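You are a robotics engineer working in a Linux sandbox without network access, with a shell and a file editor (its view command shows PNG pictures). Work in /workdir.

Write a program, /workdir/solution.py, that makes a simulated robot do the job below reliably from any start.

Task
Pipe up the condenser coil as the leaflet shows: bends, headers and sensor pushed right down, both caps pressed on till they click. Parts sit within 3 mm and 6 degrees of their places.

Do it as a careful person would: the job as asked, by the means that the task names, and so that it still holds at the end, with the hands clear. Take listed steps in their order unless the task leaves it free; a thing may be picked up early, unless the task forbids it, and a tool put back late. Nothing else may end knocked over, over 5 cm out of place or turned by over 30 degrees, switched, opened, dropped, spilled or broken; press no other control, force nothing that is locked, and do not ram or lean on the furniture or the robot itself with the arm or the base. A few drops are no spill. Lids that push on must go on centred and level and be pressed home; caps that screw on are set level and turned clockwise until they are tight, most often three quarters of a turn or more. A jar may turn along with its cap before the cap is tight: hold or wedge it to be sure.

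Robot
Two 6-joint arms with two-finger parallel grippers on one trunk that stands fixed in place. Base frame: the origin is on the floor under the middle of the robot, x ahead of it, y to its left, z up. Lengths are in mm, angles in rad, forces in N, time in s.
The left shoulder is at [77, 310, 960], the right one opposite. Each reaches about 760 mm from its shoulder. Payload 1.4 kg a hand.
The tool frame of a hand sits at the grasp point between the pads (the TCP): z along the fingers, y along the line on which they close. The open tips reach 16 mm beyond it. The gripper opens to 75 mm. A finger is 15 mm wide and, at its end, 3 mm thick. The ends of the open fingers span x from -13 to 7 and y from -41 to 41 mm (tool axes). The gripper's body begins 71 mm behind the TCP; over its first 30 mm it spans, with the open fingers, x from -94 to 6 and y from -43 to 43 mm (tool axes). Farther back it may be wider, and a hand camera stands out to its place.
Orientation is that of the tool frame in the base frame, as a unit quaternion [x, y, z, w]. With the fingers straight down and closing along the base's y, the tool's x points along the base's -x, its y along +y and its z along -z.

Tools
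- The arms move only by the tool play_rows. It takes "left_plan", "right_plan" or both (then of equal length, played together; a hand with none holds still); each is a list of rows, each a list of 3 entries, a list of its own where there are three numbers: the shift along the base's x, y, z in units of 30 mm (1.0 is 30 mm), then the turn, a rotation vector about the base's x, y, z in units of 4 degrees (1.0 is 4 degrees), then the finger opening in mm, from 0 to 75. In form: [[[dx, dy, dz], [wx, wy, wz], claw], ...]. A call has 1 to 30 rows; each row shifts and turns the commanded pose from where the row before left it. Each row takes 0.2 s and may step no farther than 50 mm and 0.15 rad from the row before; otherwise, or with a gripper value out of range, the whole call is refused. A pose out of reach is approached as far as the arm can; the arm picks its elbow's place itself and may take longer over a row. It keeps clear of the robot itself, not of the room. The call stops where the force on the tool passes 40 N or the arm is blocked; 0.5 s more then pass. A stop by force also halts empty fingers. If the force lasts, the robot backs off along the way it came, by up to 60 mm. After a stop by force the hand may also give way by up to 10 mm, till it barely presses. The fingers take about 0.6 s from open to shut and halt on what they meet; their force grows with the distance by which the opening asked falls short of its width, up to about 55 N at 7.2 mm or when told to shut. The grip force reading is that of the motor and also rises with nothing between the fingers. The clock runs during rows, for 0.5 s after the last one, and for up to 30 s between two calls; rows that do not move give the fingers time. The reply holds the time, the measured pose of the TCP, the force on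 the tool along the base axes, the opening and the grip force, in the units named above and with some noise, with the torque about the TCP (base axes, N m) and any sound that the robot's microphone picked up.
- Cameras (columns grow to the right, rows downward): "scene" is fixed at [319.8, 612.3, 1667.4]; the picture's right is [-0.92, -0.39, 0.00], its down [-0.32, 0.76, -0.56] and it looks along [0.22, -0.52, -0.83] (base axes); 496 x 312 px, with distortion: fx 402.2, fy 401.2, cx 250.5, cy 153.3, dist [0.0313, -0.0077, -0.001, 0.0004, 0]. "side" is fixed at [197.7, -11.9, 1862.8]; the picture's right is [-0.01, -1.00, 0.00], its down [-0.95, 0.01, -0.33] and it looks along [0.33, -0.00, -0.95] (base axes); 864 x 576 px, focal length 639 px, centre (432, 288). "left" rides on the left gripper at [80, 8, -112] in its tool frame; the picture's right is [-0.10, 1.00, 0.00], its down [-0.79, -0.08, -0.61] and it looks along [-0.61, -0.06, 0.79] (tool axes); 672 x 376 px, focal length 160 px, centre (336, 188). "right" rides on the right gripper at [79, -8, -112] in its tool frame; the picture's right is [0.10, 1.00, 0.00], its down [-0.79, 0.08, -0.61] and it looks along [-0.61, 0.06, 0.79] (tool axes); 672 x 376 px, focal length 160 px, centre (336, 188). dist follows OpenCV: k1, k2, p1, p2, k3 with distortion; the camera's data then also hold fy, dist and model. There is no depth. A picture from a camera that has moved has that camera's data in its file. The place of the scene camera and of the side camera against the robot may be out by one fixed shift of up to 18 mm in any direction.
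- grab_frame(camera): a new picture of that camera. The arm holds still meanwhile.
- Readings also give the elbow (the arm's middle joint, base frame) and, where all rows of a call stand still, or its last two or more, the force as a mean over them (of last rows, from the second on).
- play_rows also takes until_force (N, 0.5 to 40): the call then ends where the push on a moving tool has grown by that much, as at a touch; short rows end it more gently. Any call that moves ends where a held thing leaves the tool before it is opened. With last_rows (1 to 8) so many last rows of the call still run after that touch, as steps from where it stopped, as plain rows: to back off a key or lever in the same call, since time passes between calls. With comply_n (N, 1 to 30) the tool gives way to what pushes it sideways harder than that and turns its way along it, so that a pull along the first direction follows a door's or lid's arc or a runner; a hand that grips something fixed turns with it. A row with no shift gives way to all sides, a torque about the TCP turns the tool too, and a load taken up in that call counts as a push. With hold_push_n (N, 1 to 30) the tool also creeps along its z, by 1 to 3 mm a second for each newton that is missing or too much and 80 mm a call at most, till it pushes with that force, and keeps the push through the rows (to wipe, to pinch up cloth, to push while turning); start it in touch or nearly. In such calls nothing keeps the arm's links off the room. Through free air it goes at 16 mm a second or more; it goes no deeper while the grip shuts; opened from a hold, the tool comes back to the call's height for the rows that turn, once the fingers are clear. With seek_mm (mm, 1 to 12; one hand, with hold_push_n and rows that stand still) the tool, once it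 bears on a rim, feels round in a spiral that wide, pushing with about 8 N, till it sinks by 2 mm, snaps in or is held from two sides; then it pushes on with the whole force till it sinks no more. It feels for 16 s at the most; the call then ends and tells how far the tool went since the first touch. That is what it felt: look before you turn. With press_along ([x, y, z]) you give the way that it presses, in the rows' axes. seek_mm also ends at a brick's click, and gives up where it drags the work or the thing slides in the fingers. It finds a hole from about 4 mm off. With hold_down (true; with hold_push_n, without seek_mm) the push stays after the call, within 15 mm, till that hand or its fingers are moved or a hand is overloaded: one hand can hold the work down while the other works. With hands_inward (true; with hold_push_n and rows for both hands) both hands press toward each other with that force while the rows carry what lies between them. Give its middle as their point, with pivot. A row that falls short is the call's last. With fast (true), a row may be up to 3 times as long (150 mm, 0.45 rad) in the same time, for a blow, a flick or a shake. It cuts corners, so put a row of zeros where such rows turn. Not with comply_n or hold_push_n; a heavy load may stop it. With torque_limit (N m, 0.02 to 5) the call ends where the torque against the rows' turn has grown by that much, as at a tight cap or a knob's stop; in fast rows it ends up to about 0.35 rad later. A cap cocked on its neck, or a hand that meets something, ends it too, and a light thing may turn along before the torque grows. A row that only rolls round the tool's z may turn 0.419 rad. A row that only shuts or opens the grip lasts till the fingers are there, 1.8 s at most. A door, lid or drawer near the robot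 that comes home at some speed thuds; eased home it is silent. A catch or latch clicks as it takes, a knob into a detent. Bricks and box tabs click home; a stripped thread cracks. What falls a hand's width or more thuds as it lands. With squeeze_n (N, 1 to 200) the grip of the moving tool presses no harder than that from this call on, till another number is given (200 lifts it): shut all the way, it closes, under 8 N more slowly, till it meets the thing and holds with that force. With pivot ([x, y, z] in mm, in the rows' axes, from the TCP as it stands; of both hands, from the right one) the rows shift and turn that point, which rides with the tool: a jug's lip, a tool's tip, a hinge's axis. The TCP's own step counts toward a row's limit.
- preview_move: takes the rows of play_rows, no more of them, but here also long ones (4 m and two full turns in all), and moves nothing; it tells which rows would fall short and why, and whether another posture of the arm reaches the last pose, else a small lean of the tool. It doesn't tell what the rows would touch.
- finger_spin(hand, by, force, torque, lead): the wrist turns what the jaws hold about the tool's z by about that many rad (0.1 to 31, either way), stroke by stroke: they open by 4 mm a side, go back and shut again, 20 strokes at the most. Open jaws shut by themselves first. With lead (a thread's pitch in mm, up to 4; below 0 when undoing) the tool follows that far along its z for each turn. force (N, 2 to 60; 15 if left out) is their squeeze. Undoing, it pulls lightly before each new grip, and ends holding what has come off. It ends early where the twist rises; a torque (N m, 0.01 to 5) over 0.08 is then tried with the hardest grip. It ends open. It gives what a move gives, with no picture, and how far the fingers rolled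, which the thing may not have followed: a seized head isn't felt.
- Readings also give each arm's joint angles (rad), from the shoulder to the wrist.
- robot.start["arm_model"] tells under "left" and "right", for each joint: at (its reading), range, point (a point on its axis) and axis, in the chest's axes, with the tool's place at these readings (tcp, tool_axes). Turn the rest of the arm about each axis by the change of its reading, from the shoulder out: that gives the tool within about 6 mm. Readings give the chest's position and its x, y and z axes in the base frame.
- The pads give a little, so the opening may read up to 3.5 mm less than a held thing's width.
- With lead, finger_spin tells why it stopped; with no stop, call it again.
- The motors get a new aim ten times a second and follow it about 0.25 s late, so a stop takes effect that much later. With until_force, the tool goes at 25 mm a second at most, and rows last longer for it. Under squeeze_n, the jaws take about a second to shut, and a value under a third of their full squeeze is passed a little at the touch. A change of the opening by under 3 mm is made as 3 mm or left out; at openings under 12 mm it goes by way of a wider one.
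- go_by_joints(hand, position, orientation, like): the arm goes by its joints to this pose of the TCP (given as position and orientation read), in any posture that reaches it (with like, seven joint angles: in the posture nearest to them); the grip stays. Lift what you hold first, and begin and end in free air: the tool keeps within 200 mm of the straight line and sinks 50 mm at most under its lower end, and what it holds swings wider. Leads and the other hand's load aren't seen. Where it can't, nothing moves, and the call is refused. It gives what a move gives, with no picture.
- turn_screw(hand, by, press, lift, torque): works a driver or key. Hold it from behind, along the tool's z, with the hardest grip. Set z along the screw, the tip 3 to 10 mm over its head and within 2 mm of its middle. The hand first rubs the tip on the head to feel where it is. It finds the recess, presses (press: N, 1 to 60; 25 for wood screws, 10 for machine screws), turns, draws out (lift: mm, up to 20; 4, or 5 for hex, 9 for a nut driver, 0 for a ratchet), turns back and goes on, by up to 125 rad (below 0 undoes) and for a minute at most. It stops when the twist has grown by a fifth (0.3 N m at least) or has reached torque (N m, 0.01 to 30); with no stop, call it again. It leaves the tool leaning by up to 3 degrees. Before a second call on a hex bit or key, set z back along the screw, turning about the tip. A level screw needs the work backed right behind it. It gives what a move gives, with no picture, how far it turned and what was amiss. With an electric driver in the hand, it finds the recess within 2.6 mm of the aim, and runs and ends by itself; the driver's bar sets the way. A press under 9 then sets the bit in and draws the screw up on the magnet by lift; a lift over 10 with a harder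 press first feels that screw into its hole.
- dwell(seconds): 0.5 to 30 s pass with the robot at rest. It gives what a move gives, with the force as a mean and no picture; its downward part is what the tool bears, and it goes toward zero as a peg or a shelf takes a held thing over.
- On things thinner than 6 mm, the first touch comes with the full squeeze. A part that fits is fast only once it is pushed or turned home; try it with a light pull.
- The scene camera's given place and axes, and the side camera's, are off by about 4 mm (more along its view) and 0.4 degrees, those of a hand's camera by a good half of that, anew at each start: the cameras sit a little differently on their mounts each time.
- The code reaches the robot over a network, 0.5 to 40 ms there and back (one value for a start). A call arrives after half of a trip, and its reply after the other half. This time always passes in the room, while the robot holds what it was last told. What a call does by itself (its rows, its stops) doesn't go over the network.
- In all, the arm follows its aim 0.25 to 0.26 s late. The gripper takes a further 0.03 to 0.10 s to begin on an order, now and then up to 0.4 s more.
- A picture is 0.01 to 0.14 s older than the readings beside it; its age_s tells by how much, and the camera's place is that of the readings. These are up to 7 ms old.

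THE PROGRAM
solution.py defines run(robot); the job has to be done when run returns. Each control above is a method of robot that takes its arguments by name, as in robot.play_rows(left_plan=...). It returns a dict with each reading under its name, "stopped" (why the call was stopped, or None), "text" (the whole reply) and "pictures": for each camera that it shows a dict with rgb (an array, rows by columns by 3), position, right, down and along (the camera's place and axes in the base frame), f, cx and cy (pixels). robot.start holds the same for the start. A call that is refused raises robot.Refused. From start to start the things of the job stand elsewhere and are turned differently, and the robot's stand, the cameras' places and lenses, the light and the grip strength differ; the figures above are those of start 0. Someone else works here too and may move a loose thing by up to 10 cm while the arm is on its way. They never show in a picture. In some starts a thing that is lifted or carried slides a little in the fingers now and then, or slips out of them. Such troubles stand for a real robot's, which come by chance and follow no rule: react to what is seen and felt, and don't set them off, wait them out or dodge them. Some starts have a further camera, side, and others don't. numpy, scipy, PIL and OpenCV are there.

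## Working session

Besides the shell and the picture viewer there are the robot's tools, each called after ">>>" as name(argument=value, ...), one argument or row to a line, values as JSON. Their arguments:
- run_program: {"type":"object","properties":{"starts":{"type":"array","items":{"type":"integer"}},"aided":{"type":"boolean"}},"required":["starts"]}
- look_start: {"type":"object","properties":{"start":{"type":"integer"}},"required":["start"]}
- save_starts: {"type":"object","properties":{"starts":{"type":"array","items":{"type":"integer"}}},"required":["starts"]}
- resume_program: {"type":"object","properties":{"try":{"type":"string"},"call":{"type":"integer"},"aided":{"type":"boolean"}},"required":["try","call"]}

Start 0 reads:
time: 0.0
left_position: [270.7, 450.8, 1008.0]
left_orientation: [-0.002, 1.0, 0.008, -0.001]
left_contact_force: [0.9, 0.3, -0.3]
left_torque: [0.02, 0.03, -0.02]
left_width: 75.0
left_finger_force: 0.1
left_joint angles: [-0.527, 0.089, 0.0, 1.621, 1.424, 1.585, -0.524]
left_elbow: [98.0, 322.0, 1222.8]
right_position: [253.7, -474.3, 1007.4]
right_orientation: [0.002, 1.0, -0.006, -0.002]
right_contact_force: [0.3, 0.0, -0.2]
right_torque: [0.02, 0.0, 0.0]
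right_width: 75.0
right_finger_force: 0.0
right_joint angles: [-0.627, 0.087, 0.0, 1.627, 1.424, 1.583, -0.621]
right_elbow: [94.9, -324.9, 1223.0]
chest position: [-0.0, -0.1, 960.0]
chest axes: [[1.0, 0.0, 0.0], [0.0, 1.0, 0.0], [0.0, 0.0, 1.0]]
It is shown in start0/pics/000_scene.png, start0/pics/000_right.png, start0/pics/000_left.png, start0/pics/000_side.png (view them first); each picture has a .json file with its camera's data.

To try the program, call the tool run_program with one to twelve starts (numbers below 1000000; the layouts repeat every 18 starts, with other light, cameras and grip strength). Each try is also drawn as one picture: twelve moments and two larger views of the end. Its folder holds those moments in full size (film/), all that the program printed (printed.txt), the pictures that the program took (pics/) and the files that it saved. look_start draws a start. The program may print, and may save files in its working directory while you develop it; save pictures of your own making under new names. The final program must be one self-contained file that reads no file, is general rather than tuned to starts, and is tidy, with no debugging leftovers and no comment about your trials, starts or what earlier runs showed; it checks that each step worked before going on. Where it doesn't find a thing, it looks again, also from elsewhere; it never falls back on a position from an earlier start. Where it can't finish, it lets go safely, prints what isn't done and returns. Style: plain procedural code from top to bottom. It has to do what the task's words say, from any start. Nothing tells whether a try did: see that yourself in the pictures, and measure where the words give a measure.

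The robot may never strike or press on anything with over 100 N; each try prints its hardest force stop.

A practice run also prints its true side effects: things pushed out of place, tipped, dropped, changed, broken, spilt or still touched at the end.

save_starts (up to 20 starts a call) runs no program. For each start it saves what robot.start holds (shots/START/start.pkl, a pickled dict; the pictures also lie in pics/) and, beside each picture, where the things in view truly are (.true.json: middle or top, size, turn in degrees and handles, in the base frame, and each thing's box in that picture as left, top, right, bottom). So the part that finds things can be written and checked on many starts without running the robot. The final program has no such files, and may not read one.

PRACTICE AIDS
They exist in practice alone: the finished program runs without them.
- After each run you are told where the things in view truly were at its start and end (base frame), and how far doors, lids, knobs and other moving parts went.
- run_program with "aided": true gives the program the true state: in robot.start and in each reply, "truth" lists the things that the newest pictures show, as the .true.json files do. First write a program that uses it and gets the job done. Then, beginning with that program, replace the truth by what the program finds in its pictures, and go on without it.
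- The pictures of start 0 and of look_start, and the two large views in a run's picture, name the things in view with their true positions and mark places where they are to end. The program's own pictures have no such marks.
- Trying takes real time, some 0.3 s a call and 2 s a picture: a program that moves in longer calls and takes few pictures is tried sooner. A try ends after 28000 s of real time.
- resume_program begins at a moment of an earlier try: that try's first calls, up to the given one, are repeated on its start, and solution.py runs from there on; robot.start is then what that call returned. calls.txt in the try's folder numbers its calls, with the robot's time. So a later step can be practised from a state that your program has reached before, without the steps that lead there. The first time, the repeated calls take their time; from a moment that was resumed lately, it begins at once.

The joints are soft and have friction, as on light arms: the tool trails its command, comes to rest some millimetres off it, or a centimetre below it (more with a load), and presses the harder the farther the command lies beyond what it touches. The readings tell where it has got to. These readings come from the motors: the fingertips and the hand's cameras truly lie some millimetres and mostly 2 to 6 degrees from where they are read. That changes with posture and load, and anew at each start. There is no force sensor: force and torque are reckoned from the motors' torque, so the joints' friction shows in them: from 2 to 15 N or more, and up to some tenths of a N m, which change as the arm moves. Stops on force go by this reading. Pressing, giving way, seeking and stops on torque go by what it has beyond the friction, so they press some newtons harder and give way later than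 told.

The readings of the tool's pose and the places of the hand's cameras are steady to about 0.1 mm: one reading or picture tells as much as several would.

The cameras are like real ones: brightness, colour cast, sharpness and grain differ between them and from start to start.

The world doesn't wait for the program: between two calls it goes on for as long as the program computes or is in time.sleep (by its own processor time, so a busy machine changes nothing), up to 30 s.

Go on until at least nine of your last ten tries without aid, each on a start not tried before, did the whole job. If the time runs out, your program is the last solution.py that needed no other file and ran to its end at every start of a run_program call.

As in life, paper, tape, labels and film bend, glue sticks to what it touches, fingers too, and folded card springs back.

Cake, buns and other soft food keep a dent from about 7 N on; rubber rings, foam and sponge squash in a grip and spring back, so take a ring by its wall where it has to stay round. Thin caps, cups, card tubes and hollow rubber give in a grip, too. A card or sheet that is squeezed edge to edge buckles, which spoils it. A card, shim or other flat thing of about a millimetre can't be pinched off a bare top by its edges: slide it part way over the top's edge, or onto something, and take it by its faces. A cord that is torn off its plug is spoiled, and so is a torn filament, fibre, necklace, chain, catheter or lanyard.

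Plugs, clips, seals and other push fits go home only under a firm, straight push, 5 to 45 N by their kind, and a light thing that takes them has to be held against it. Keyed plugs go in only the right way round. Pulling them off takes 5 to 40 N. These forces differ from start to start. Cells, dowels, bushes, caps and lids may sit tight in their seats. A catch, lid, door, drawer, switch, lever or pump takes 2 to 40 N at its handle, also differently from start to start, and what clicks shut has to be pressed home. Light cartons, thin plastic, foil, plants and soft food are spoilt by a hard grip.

```bash
cd /workdir; ls -laR . | head -60; cat start0/pics/*.json; nproc; free -g; python3 -V
```

```text
.:
total 16
drwxr-xr-x  4 agent agent 4096 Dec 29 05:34 .
drwxr-xr-x 22 root  root  4096 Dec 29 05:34 ..
drwxr-xr-x  2 agent agent 4096 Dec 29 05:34 pics
drwxr-xr-x  3 agent agent 4096 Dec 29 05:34 start0

./pics:
total 8
drwxr-xr-x 2 agent agent 4096 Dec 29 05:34 .
drwxr-xr-x 4 agent agent 4096 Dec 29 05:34 ..

./start0:
total 12
drwxr-xr-x 3 agent agent 4096 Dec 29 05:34 .
drwxr-xr-x 4 agent agent 4096 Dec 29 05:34 ..
drwxr-xr-x 2 agent agent 4096 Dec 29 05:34 pics

./start0/pics:
total 1624
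drwxr-xr-x 2 agent agent   4096 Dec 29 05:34 .
drwxr-xr-x 3 agent agent   4096 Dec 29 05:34 ..
-rw-r--r-- 1 agent agent    197 Jan  1  1970 000_left.json
-rw-r--r-- 1 agent agent 338556 Jan  1  1970 000_left.png
-rw-r--r-- 1 agent agent    197 Jan  1  1970 000_right.json
-rw-r--r-- 1 agent agent 333291 Jan  1  1970 000_right.png
-rw-r--r-- 1 agent agent    274 Jan  1  1970 000_scene.json
-rw-r--r-- 1 agent agent 219120 Jan  1  1970 000_scene.png
-rw-r--r-- 1 agent agent    194 Jan  1  1970 000_side.json
-rw-r--r-- 1 agent agent 739370 Jan  1  1970 000_side.png
{"position": [191.3, 456.3, 1120.0], "right": [0.0926, 0.9956, 0.0137], "down": [0.7886, -0.0817, 0.6094], "along": [0.6079, -0.0456, -0.7927], "f": 160.5, "cx": 336.0, "cy": 188.0, "age_s": 0.102}{"position": [175.7, -480.1, 1120.0], "right": [-0.0942, 0.9955, -0.0119], "down": [0.7901, 0.082, 0.6076], "along": [0.6058, 0.0479, -0.7942], "f": 160.5, "cx": 336.0, "cy": 188.0, "age_s": 0.106}{"position": [319.8, 612.3, 1667.4], "right": [-0.921, -0.3896, 0.0], "down": [-0.3225, 0.7623, -0.5611], "along": [0.2186, -0.5168, -0.8277], "f": 402.2, "cx": 250.5, "cy": 153.3, "fy": 401.2, "dist": [0.0313, -0.0077, -0.001, 0.0004, 0], "model": "radial", "age_s": 0.095}{"position": [197.7, -11.9, 1862.8], "right": [-0.0059, -1.0, 0.0], "down": [-0.9454, 0.0056, -0.3258], "along": [0.3258, -0.0019, -0.9454], "f": 639.1, "cx": 432.0, "cy": 288.0, "age_s": 0.119}2
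               total        used        free      shared  buff/cache   available
Mem:               3           0           3           0           0           3
Swap:              0           0           0
Python 3.13.15
```

View /workdir/start0/pics/000_scene.png

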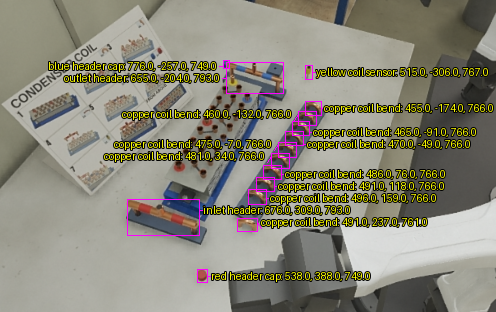

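View /workdir/start0/pics/000_side.png

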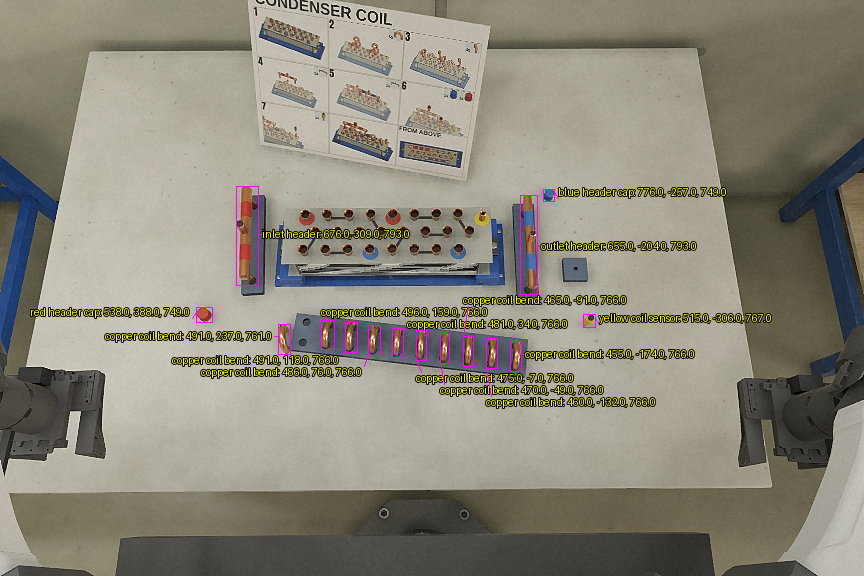

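View /workdir/start0/pics/000_left.png

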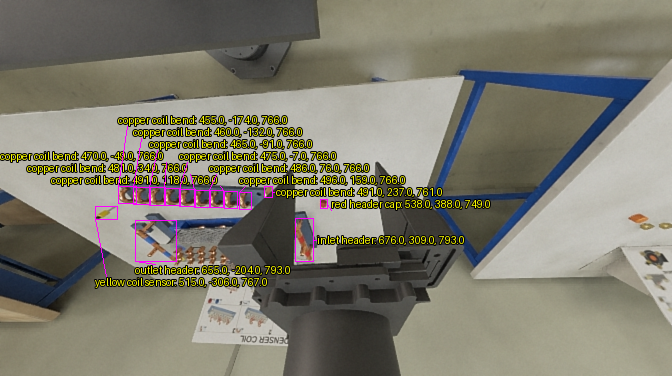

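View /workdir/start0/pics/000_right.png

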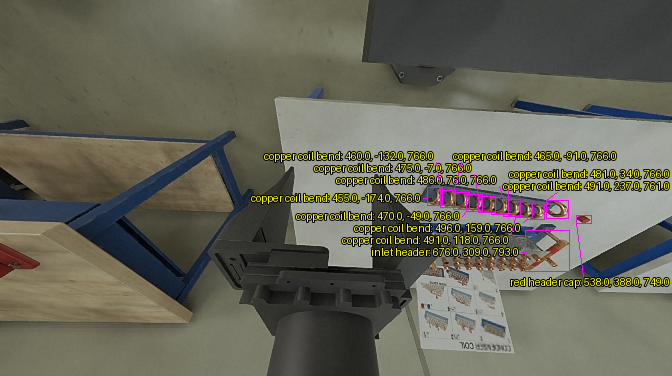

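>>> save_starts(
  starts=[0,1,2,3,4,5,6,7,8,9,10,11,12,13,14,15,16,17],
)

```text
shots/0: start.pkl, pics/000_scene.true.json, pics/000_right.true.json, pics/000_left.true.json, pics/000_side.true.json
shots/1: start.pkl, pics/000_scene.true.json, pics/000_right.true.json, pics/000_left.true.json, pics/000_side.true.json
shots/2: start.pkl, pics/000_scene.true.json, pics/000_right.true.json, pics/000_left.true.json, pics/000_side.true.json
shots/3: start.pkl, pics/000_scene.true.json, pics/000_right.true.json, pics/000_left.true.json, pics/000_side.true.json
shots/4: start.pkl, pics/000_scene.true.json, pics/000_right.true.json, pics/000_left.true.json, pics/000_side.true.json
shots/5: start.pkl, pics/000_scene.true.json, pics/000_right.true.json, pics/000_left.true.json, pics/000_side.true.json
shots/6: start.pkl, pics/000_scene.true.json, pics/000_right.true.json, pics/000_left.true.json, pics/000_side.true.json
shots/7: start.pkl, pics/000_scene.true.json, pics/000_right.true.json, pics/000_left.true.json, pics/000_side.true.json
shots/8: start.pkl, pics/000_scene.true.json, pics/000_right.true.json, pics/000_left.true.json, pics/000_side.true.json
shots/9: start.pkl, pics/000_scene.true.json, pics/000_right.true.json, pics/000_left.true.json, pics/000_side.true.json
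shots/10: start.pkl, pics/000_scene.true.json, pics/000_right.true.json, pics/000_left.true.json, pics/000_side.true.json
shots/11: start.pkl, pics/000_scene.true.json, pics/000_right.true.json, pics/000_left.true.json, pics/000_side.true.json
shots/12: start.pkl, pics/000_scene.true.json, pics/000_right.true.json, pics/000_left.true.json, pics/000_side.true.json
shots/13: start.pkl, pics/000_scene.true.json, pics/000_right.true.json, pics/000_left.true.json, pics/000_side.true.json
shots/14: start.pkl, pics/000_scene.true.json, pics/000_right.true.json, pics/000_left.true.json, pics/000_side.true.json
shots/15: start.pkl, pics/000_scene.true.json, pics/000_right.true.json, pics/000_left.true.json, pics/000_side.true.json
shots/16: start.pkl, pics/000_scene.true.json, pics/000_right.true.json, pics/000_left.true.json, pics/000_side.true.json
shots/17: start.pkl, pics/000_scene.true.json, pics/000_right.true.json, pics/000_left.true.json, pics/000_side.true.json
```

```bash
cd /workdir; ls -R shots | head -40; pip list 2>/dev/null
```

```text
shots:
0
1
10
11
12
13
14
15
16
17
2
3
4
5
6
7
8
9

shots/0:
pics
start.pkl

shots/0/pics:
000_left.json
000_left.png
000_left.true.json
000_right.json
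000_right.png
000_right.true.json
000_scene.json
000_scene.png
000_scene.true.json
000_side.json
000_side.png
000_side.true.json

shots/1:
pics
```

```bash
cd /workdir; cat shots/0/pics/000_side.true.json; echo; python3 -c "
import pickle,pprint
d=pickle.load(open('shots/0/start.pkl','rb'))
for k,v in d.items():
    if k=='pictures':
        for c,p in v.items(): print(c,{a:(b if a!='rgb' else b.shape) for a,b in p.items()})
    else: print(k,':',v)
"; python3 -c "import cv2,scipy,numpy;print(cv2.__version__,scipy.__version__,numpy.__version__)"; python3 -c "import matplotlib"; python3 -c "import sklearn";python3 -c "import torch"; which gcc g++ cc
```

```text
{"time_s": 0.0, "things": [{"name": "copper coil bend", "centre": [491.0, 237.0, 761.0], "size": [51.0, 13.0, 43.0], "yaw": -173.0, "tilt": 0, "foot_top_z": [740.0, 783.0], "box": [278, 324, 290, 354]}, {"name": "copper coil bend", "centre": [496.0, 159.0, 766.0], "size": [51.0, 13.0, 43.0], "yaw": -7.0, "tilt": 0, "foot_top_z": [745.0, 788.0], "box": [321, 320, 334, 349]}, {"name": "copper coil bend", "centre": [491.0, 118.0, 766.0], "size": [51.0, 13.0, 43.0], "yaw": -7.0, "tilt": 0, "foot_top_z": [745.0, 788.0], "box": [345, 322, 357, 352]}, {"name": "copper coil bend", "centre": [486.0, 76.0, 766.0], "size": [51.0, 13.0, 43.0], "yaw": -7.0, "tilt": 0, "foot_top_z": [745.0, 788.0], "box": [368, 325, 380, 355]}, {"name": "copper coil bend", "centre": [481.0, 34.0, 766.0], "size": [51.0, 13.0, 43.0], "yaw": -7.0, "tilt": 0, "foot_top_z": [745.0, 788.0], "box": [392, 328, 403, 357]}, {"name": "copper coil bend", "centre": [475.0, -7.0, 766.0], "size": [51.0, 13.0, 43.0], "yaw": -7.0, "tilt": 0, "foot_top_z": [745.0, 788.0], "box": [416, 330, 426, 360]}, {"name": "copper coil bend", "centre": [470.0, -49.0, 766.0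], "size": [51.0, 13.0, 43.0], "yaw": -7.0, "tilt": 0, "foot_top_z": [745.0, 788.0], "box": [440, 333, 449, 363]}, {"name": "copper coil bend", "centre": [465.0, -91.0, 766.0], "size": [51.0, 13.0, 43.0], "yaw": -7.0, "tilt": 0, "foot_top_z": [745.0, 788.0], "box": [463, 336, 473, 366]}, {"name": "copper coil bend", "centre": [460.0, -132.0, 766.0], "size": [51.0, 13.0, 43.0], "yaw": -7.0, "tilt": 0, "foot_top_z": [745.0, 788.0], "box": [486, 338, 497, 368]}, {"name": "copper coil bend", "centre": [455.0, -174.0, 766.0], "size": [51.0, 13.0, 43.0], "yaw": -7.0, "tilt": 0, "foot_top_z": [745.0, 788.0], "box": [510, 341, 521, 371]}, {"name": "inlet header", "centre": [676.0, 309.0, 793.0], "size": [180.0, 19.0, 96.0], "yaw": 4.0, "tilt": 0, "foot_top_z": [745.0, 841.0], "box": [236, 186, 258, 285]}, {"name": "outlet header", "centre": [655.0, -204.0, 793.0], "size": [180.0, 16.0, 96.0], "yaw": 0.0, "tilt": 0, "foot_top_z": [745.0, 841.0], "box": [520, 195, 537, 294]}, {"name": "yellow coil sensor", "centre": [515.0, -306.0, 767.0], "size": [16.0, 16.0, 54.0], "yaw": -168.0, "tilt": 0, "foot_top_z": [740.0, 794.0], "box": [583, 314, 595, 327]}, {"name": "red header cap", "centre": [538.0, 388.0, 749.0], "size": [22.0, 22.0, 18.0], "yaw": -148.0, "tilt": 0, "foot_top_z": [740.0, 758.0], "box": [196, 307, 212, 322]}, {"name": "blue header cap", "centre": [776.0, -257.0, 749.0], "size": [18.0, 18.0, 18.0], "yaw": -102.0, "tilt": 0, "foot_top_z": [740.0, 758.0], "box": [543, 189, 554, 201]}]}
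stopped : None
text : time: 0.0
left_position: [270.7, 450.8, 1008.0]
left_orientation: [-0.002, 1.0, 0.008, -0.001]
left_contact_force: [0.9, 0.3, -0.3]
left_torque: [0.02, 0.03, -0.02]
left_width: 75.0
left_finger_force: 0.1
left_joint angles: [-0.527, 0.089, 0.0, 1.621, 1.424, 1.585, -0.524]
left_elbow: [98.0, 322.0, 1222.8]
right_position: [253.7, -474.3, 1007.4]
right_orientation: [0.002, 1.0, -0.006, -0.002]
right_contact_force: [0.3, 0.0, -0.2]
right_torque: [0.02, 0.0, 0.0]
right_width: 75.0
right_finger_force: 0.0
right_joint angles: [-0.627, 0.087, 0.0, 1.627, 1.424, 1.583, -0.621]
right_elbow: [94.9, -324.9, 1223.0]
chest position: [-0.0, -0.1, 960.0]
chest axes: [[1.0, 0.0, 0.0], [0.0, 1.0, 0.0], [0.0, 0.0, 1.0]]
time : 0.0
left_position : [270.7, 450.8, 1008.0]
left_orientation : [-0.002, 1.0, 0.008, -0.001]
left_contact_force : [0.9, 0.3, -0.3]
left_torque : [0.02, 0.03, -0.02]
left_width : 75.0
left_finger_force : 0.1
left_joint angles : [-0.527, 0.089, 0.0, 1.621, 1.424, 1.585, -0.524]
left_elbow : [98.0, 322.0, 1222.8]
right_position : [253.7, -474.3, 1007.4]
right_orientation : [0.002, 1.0, -0.006, -0.002]
right_contact_force : [0.3, 0.0, -0.2]
right_torque : [0.02, 0.0, 0.0]
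right_width : 75.0
right_finger_force : 0.0
right_joint angles : [-0.627, 0.087, 0.0, 1.627, 1.424, 1.583, -0.621]
right_elbow : [94.9, -324.9, 1223.0]
chest position : [-0.0, -0.1, 960.0]
chest axes : [[1.0, 0.0, 0.0], [0.0, 1.0, 0.0], [0.0, 0.0, 1.0]]
scene {'position': array([ 319.8,  612.3, 1667.4]), 'right': array([-0.921 , -0.3896,  0.    ]), 'down': array([-0.3225,  0.7623, -0.5611]), 'along': array([ 0.2186, -0.5168, -0.8277]), 'f': 402.2, 'cx': 250.5, 'cy': 153.3, 'fy': 401.2, 'dist': array([ 0.0313, -0.0077, -0.001 ,  0.0004,  0.    ]), 'model': 'radial', 'age_s': 0.095, 'rgb': (312, 496, 3)}
right {'position': array([ 175.7, -480.1, 1120. ]), 'right': array([-0.0942,  0.9955, -0.0119]), 'down': array([0.7901, 0.082 , 0.6076]), 'along': array([ 0.6058,  0.0479, -0.7942]), 'f': 160.5, 'cx': 336.0, 'cy': 188.0, 'age_s': 0.106, 'rgb': (376, 672, 3)}
left {'position': array([ 191.3,  456.3, 1120. ]), 'right': array([0.0926, 0.9956, 0.0137]), 'down': array([ 0.7886, -0.0817,  0.6094]), 'along': array([ 0.6079, -0.0456, -0.7927]), 'f': 160.5, 'cx': 336.0, 'cy': 188.0, 'age_s': 0.102, 'rgb': (376, 672, 3)}
side {'position': array([ 197.7,  -11.9, 1862.8]), 'right': array([-0.0059, -1.    ,  0.    ]), 'down': array([-0.9454,  0.0056, -0.3258]), 'along': array([ 0.3258, -0.0019, -0.9454]), 'f': 639.1, 'cx': 432.0, 'cy': 288.0, 'age_s': 0.119, 'rgb': (576, 864, 3)}
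arm_model : {'left': {'at': [-0.52726, 0.08971, 0.0, 1.62159, 1.42401, 1.58424, -0.52342], 'range': [[-2.58309, 3.01942], [-1.53589, 2.05949], [0.0, 0.0], [0.03491, 3.05433], [-1.53589, 1.53589], [0.03491, 3.10669], [-2.05949, 2.05949]], 'point': [[60.0, 300.0, -40.9], [77.3, 310.0, 0.0], [77.3, 310.0, 0.0], [97.7, 321.9, 262.9], [314.6, 448.2, 288.0], [349.2, 468.4, 214.3], [315.0, 449.0, 178.8]], 'axis': [[0.0, 0.0, -1.0], [-0.5031, 0.8642, 0.0], [0.0, 0.0, 0.0], [-0.5031, 0.8642, 0.0], [-0.5031, 0.8642, 0.0], [0.8642, 0.5031, 0.0064], [0.0013, -0.0149, 0.9999]], 'slides': [False, False, False, False, False, False, False], 'tcp': [270.8, 450.8, 47.8], 'tool_axes': [[-1.0, -0.0039, 0.0012], [-0.0039, 0.9999, 0.0149], [-0.0013, 0.0149, -0.9999]]}, 'right': {'at': [-0.62605, 0.08727, 0.0, 1.62612, 1.42454, 1.58232, -0.62169], 'range': [[-2.58309, 3.01942], [-1.53589, 2.05949], [0.0, 0.0], [0.03491, 3.05433], [-1.53589, 1.53589], [0.03491, 3.10669], [-2.05949, 2.05949]], 'point': [[60.0, -300.0, -40.9], [76.2, -311.7, 0.0], [76.2, -311.7, 0.0], [94.9, -325.2, 263.0], [298.3, -472.3, 287.5], [330.5, -495.6, 213.7], [298.4, -472.9, 178.3]], 'axis': [[0.0, 0.0, 1.0], [0.5859, 0.8104, 0.0], [0.0, 0.0, 0.0], [0.5859, 0.8104, 0.0], [0.5859, 0.8104, 0.0], [-0.8104, 0.5859, -0.0036], [-0.0038, -0.0115, -0.9999]], 'slides': [False, False, False, False, False, False, False], 'tcp': [253.9, -474.2, 47.4], 'tool_axes': [[-1.0, 0.0043, 0.0038], [0.0043, 0.9999, -0.0115], [-0.0038, -0.0115, -0.9999]]}}
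4.12.0 1.16.1 2.3.5Traceback (most recent call last):
  File "<string>", line 1, in <module>
    import matplotlib
ModuleNotFoundError: No module named 'matplotlib'
Traceback (most recent call last):
  File "<string>", line 1, in <module>
    import sklearn
ModuleNotFoundError: No module named 'sklearn'
Traceback (most recent call last):
  File "<string>", line 1, in <module>
    import torch
ModuleNotFoundError: No module named 'torch'
which: no gcc in (/usr/local/sbin:/usr/local/bin:/usr/sbin:/usr/bin:/sbin:/bin)
which: no g++ in (/usr/local/sbin:/usr/local/bin:/usr/sbin:/usr/bin:/sbin:/bin)
which: no cc in (/usr/local/sbin:/usr/local/bin:/usr/sbin:/usr/bin:/sbin:/bin)
```

View /workdir/shots/0/pics/000_side.png

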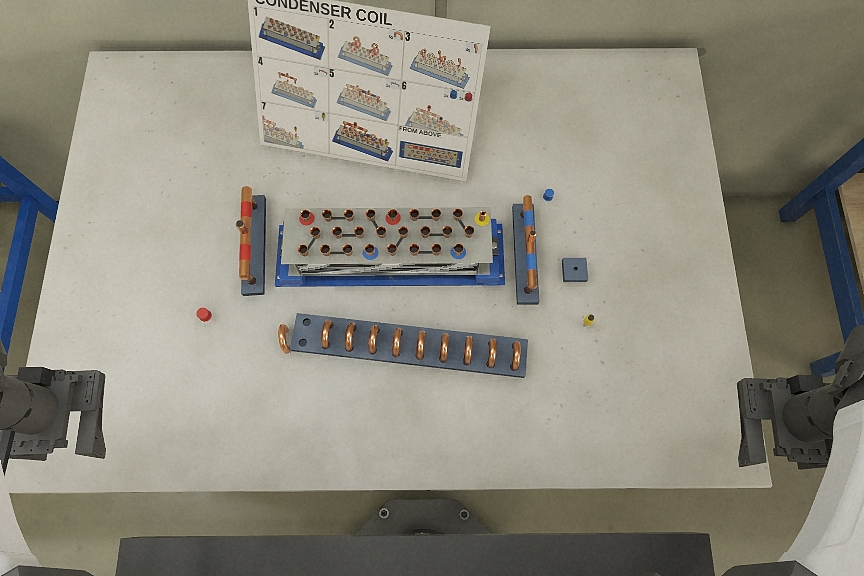

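```bash
cd /workdir; mkdir -p v; cat > crop.py <<'E'
import sys,cv2
def crop(src,x0,y0,x1,y1,s,out):
    im=cv2.imread(src)[y0:y1,x0:x1]
    cv2.imwrite(out,cv2.resize(im,None,fx=s,fy=s,interpolation=cv2.INTER_CUBIC))
if __name__=='__main__':
    a=sys.argv
    crop(a[1],*map(int,a[2:6]),float(a[6]),a[7])
E
python3 crop.py shots/0/pics/000_side.png 180 170 620 390 3.4 v/a.png
python3 crop.py shots/0/pics/000_side.png 240 0 500 190 5 v/b.png
python3 - <<'E'
import cv2,numpy as np
ims=[]
for i in range(18):
    im=cv2.imread(f'shots/{i}/pics/000_side.png')[0:430,110:760]
    im=cv2.resize(im,None,fx=.8,fy=.8,interpolation=cv2.INTER_AREA)
    cv2.putText(im,str(i),(5,25),0,1,(0,255,255),2)
    ims.append(im)
for k in range(2):
    cv2.imwrite(f'v/m{k}.png',np.vstack([np.hstack(ims[k*9+r*3:k*9+r*3+3]) for r in range(3)]))
E
```

```text
(no output)
```

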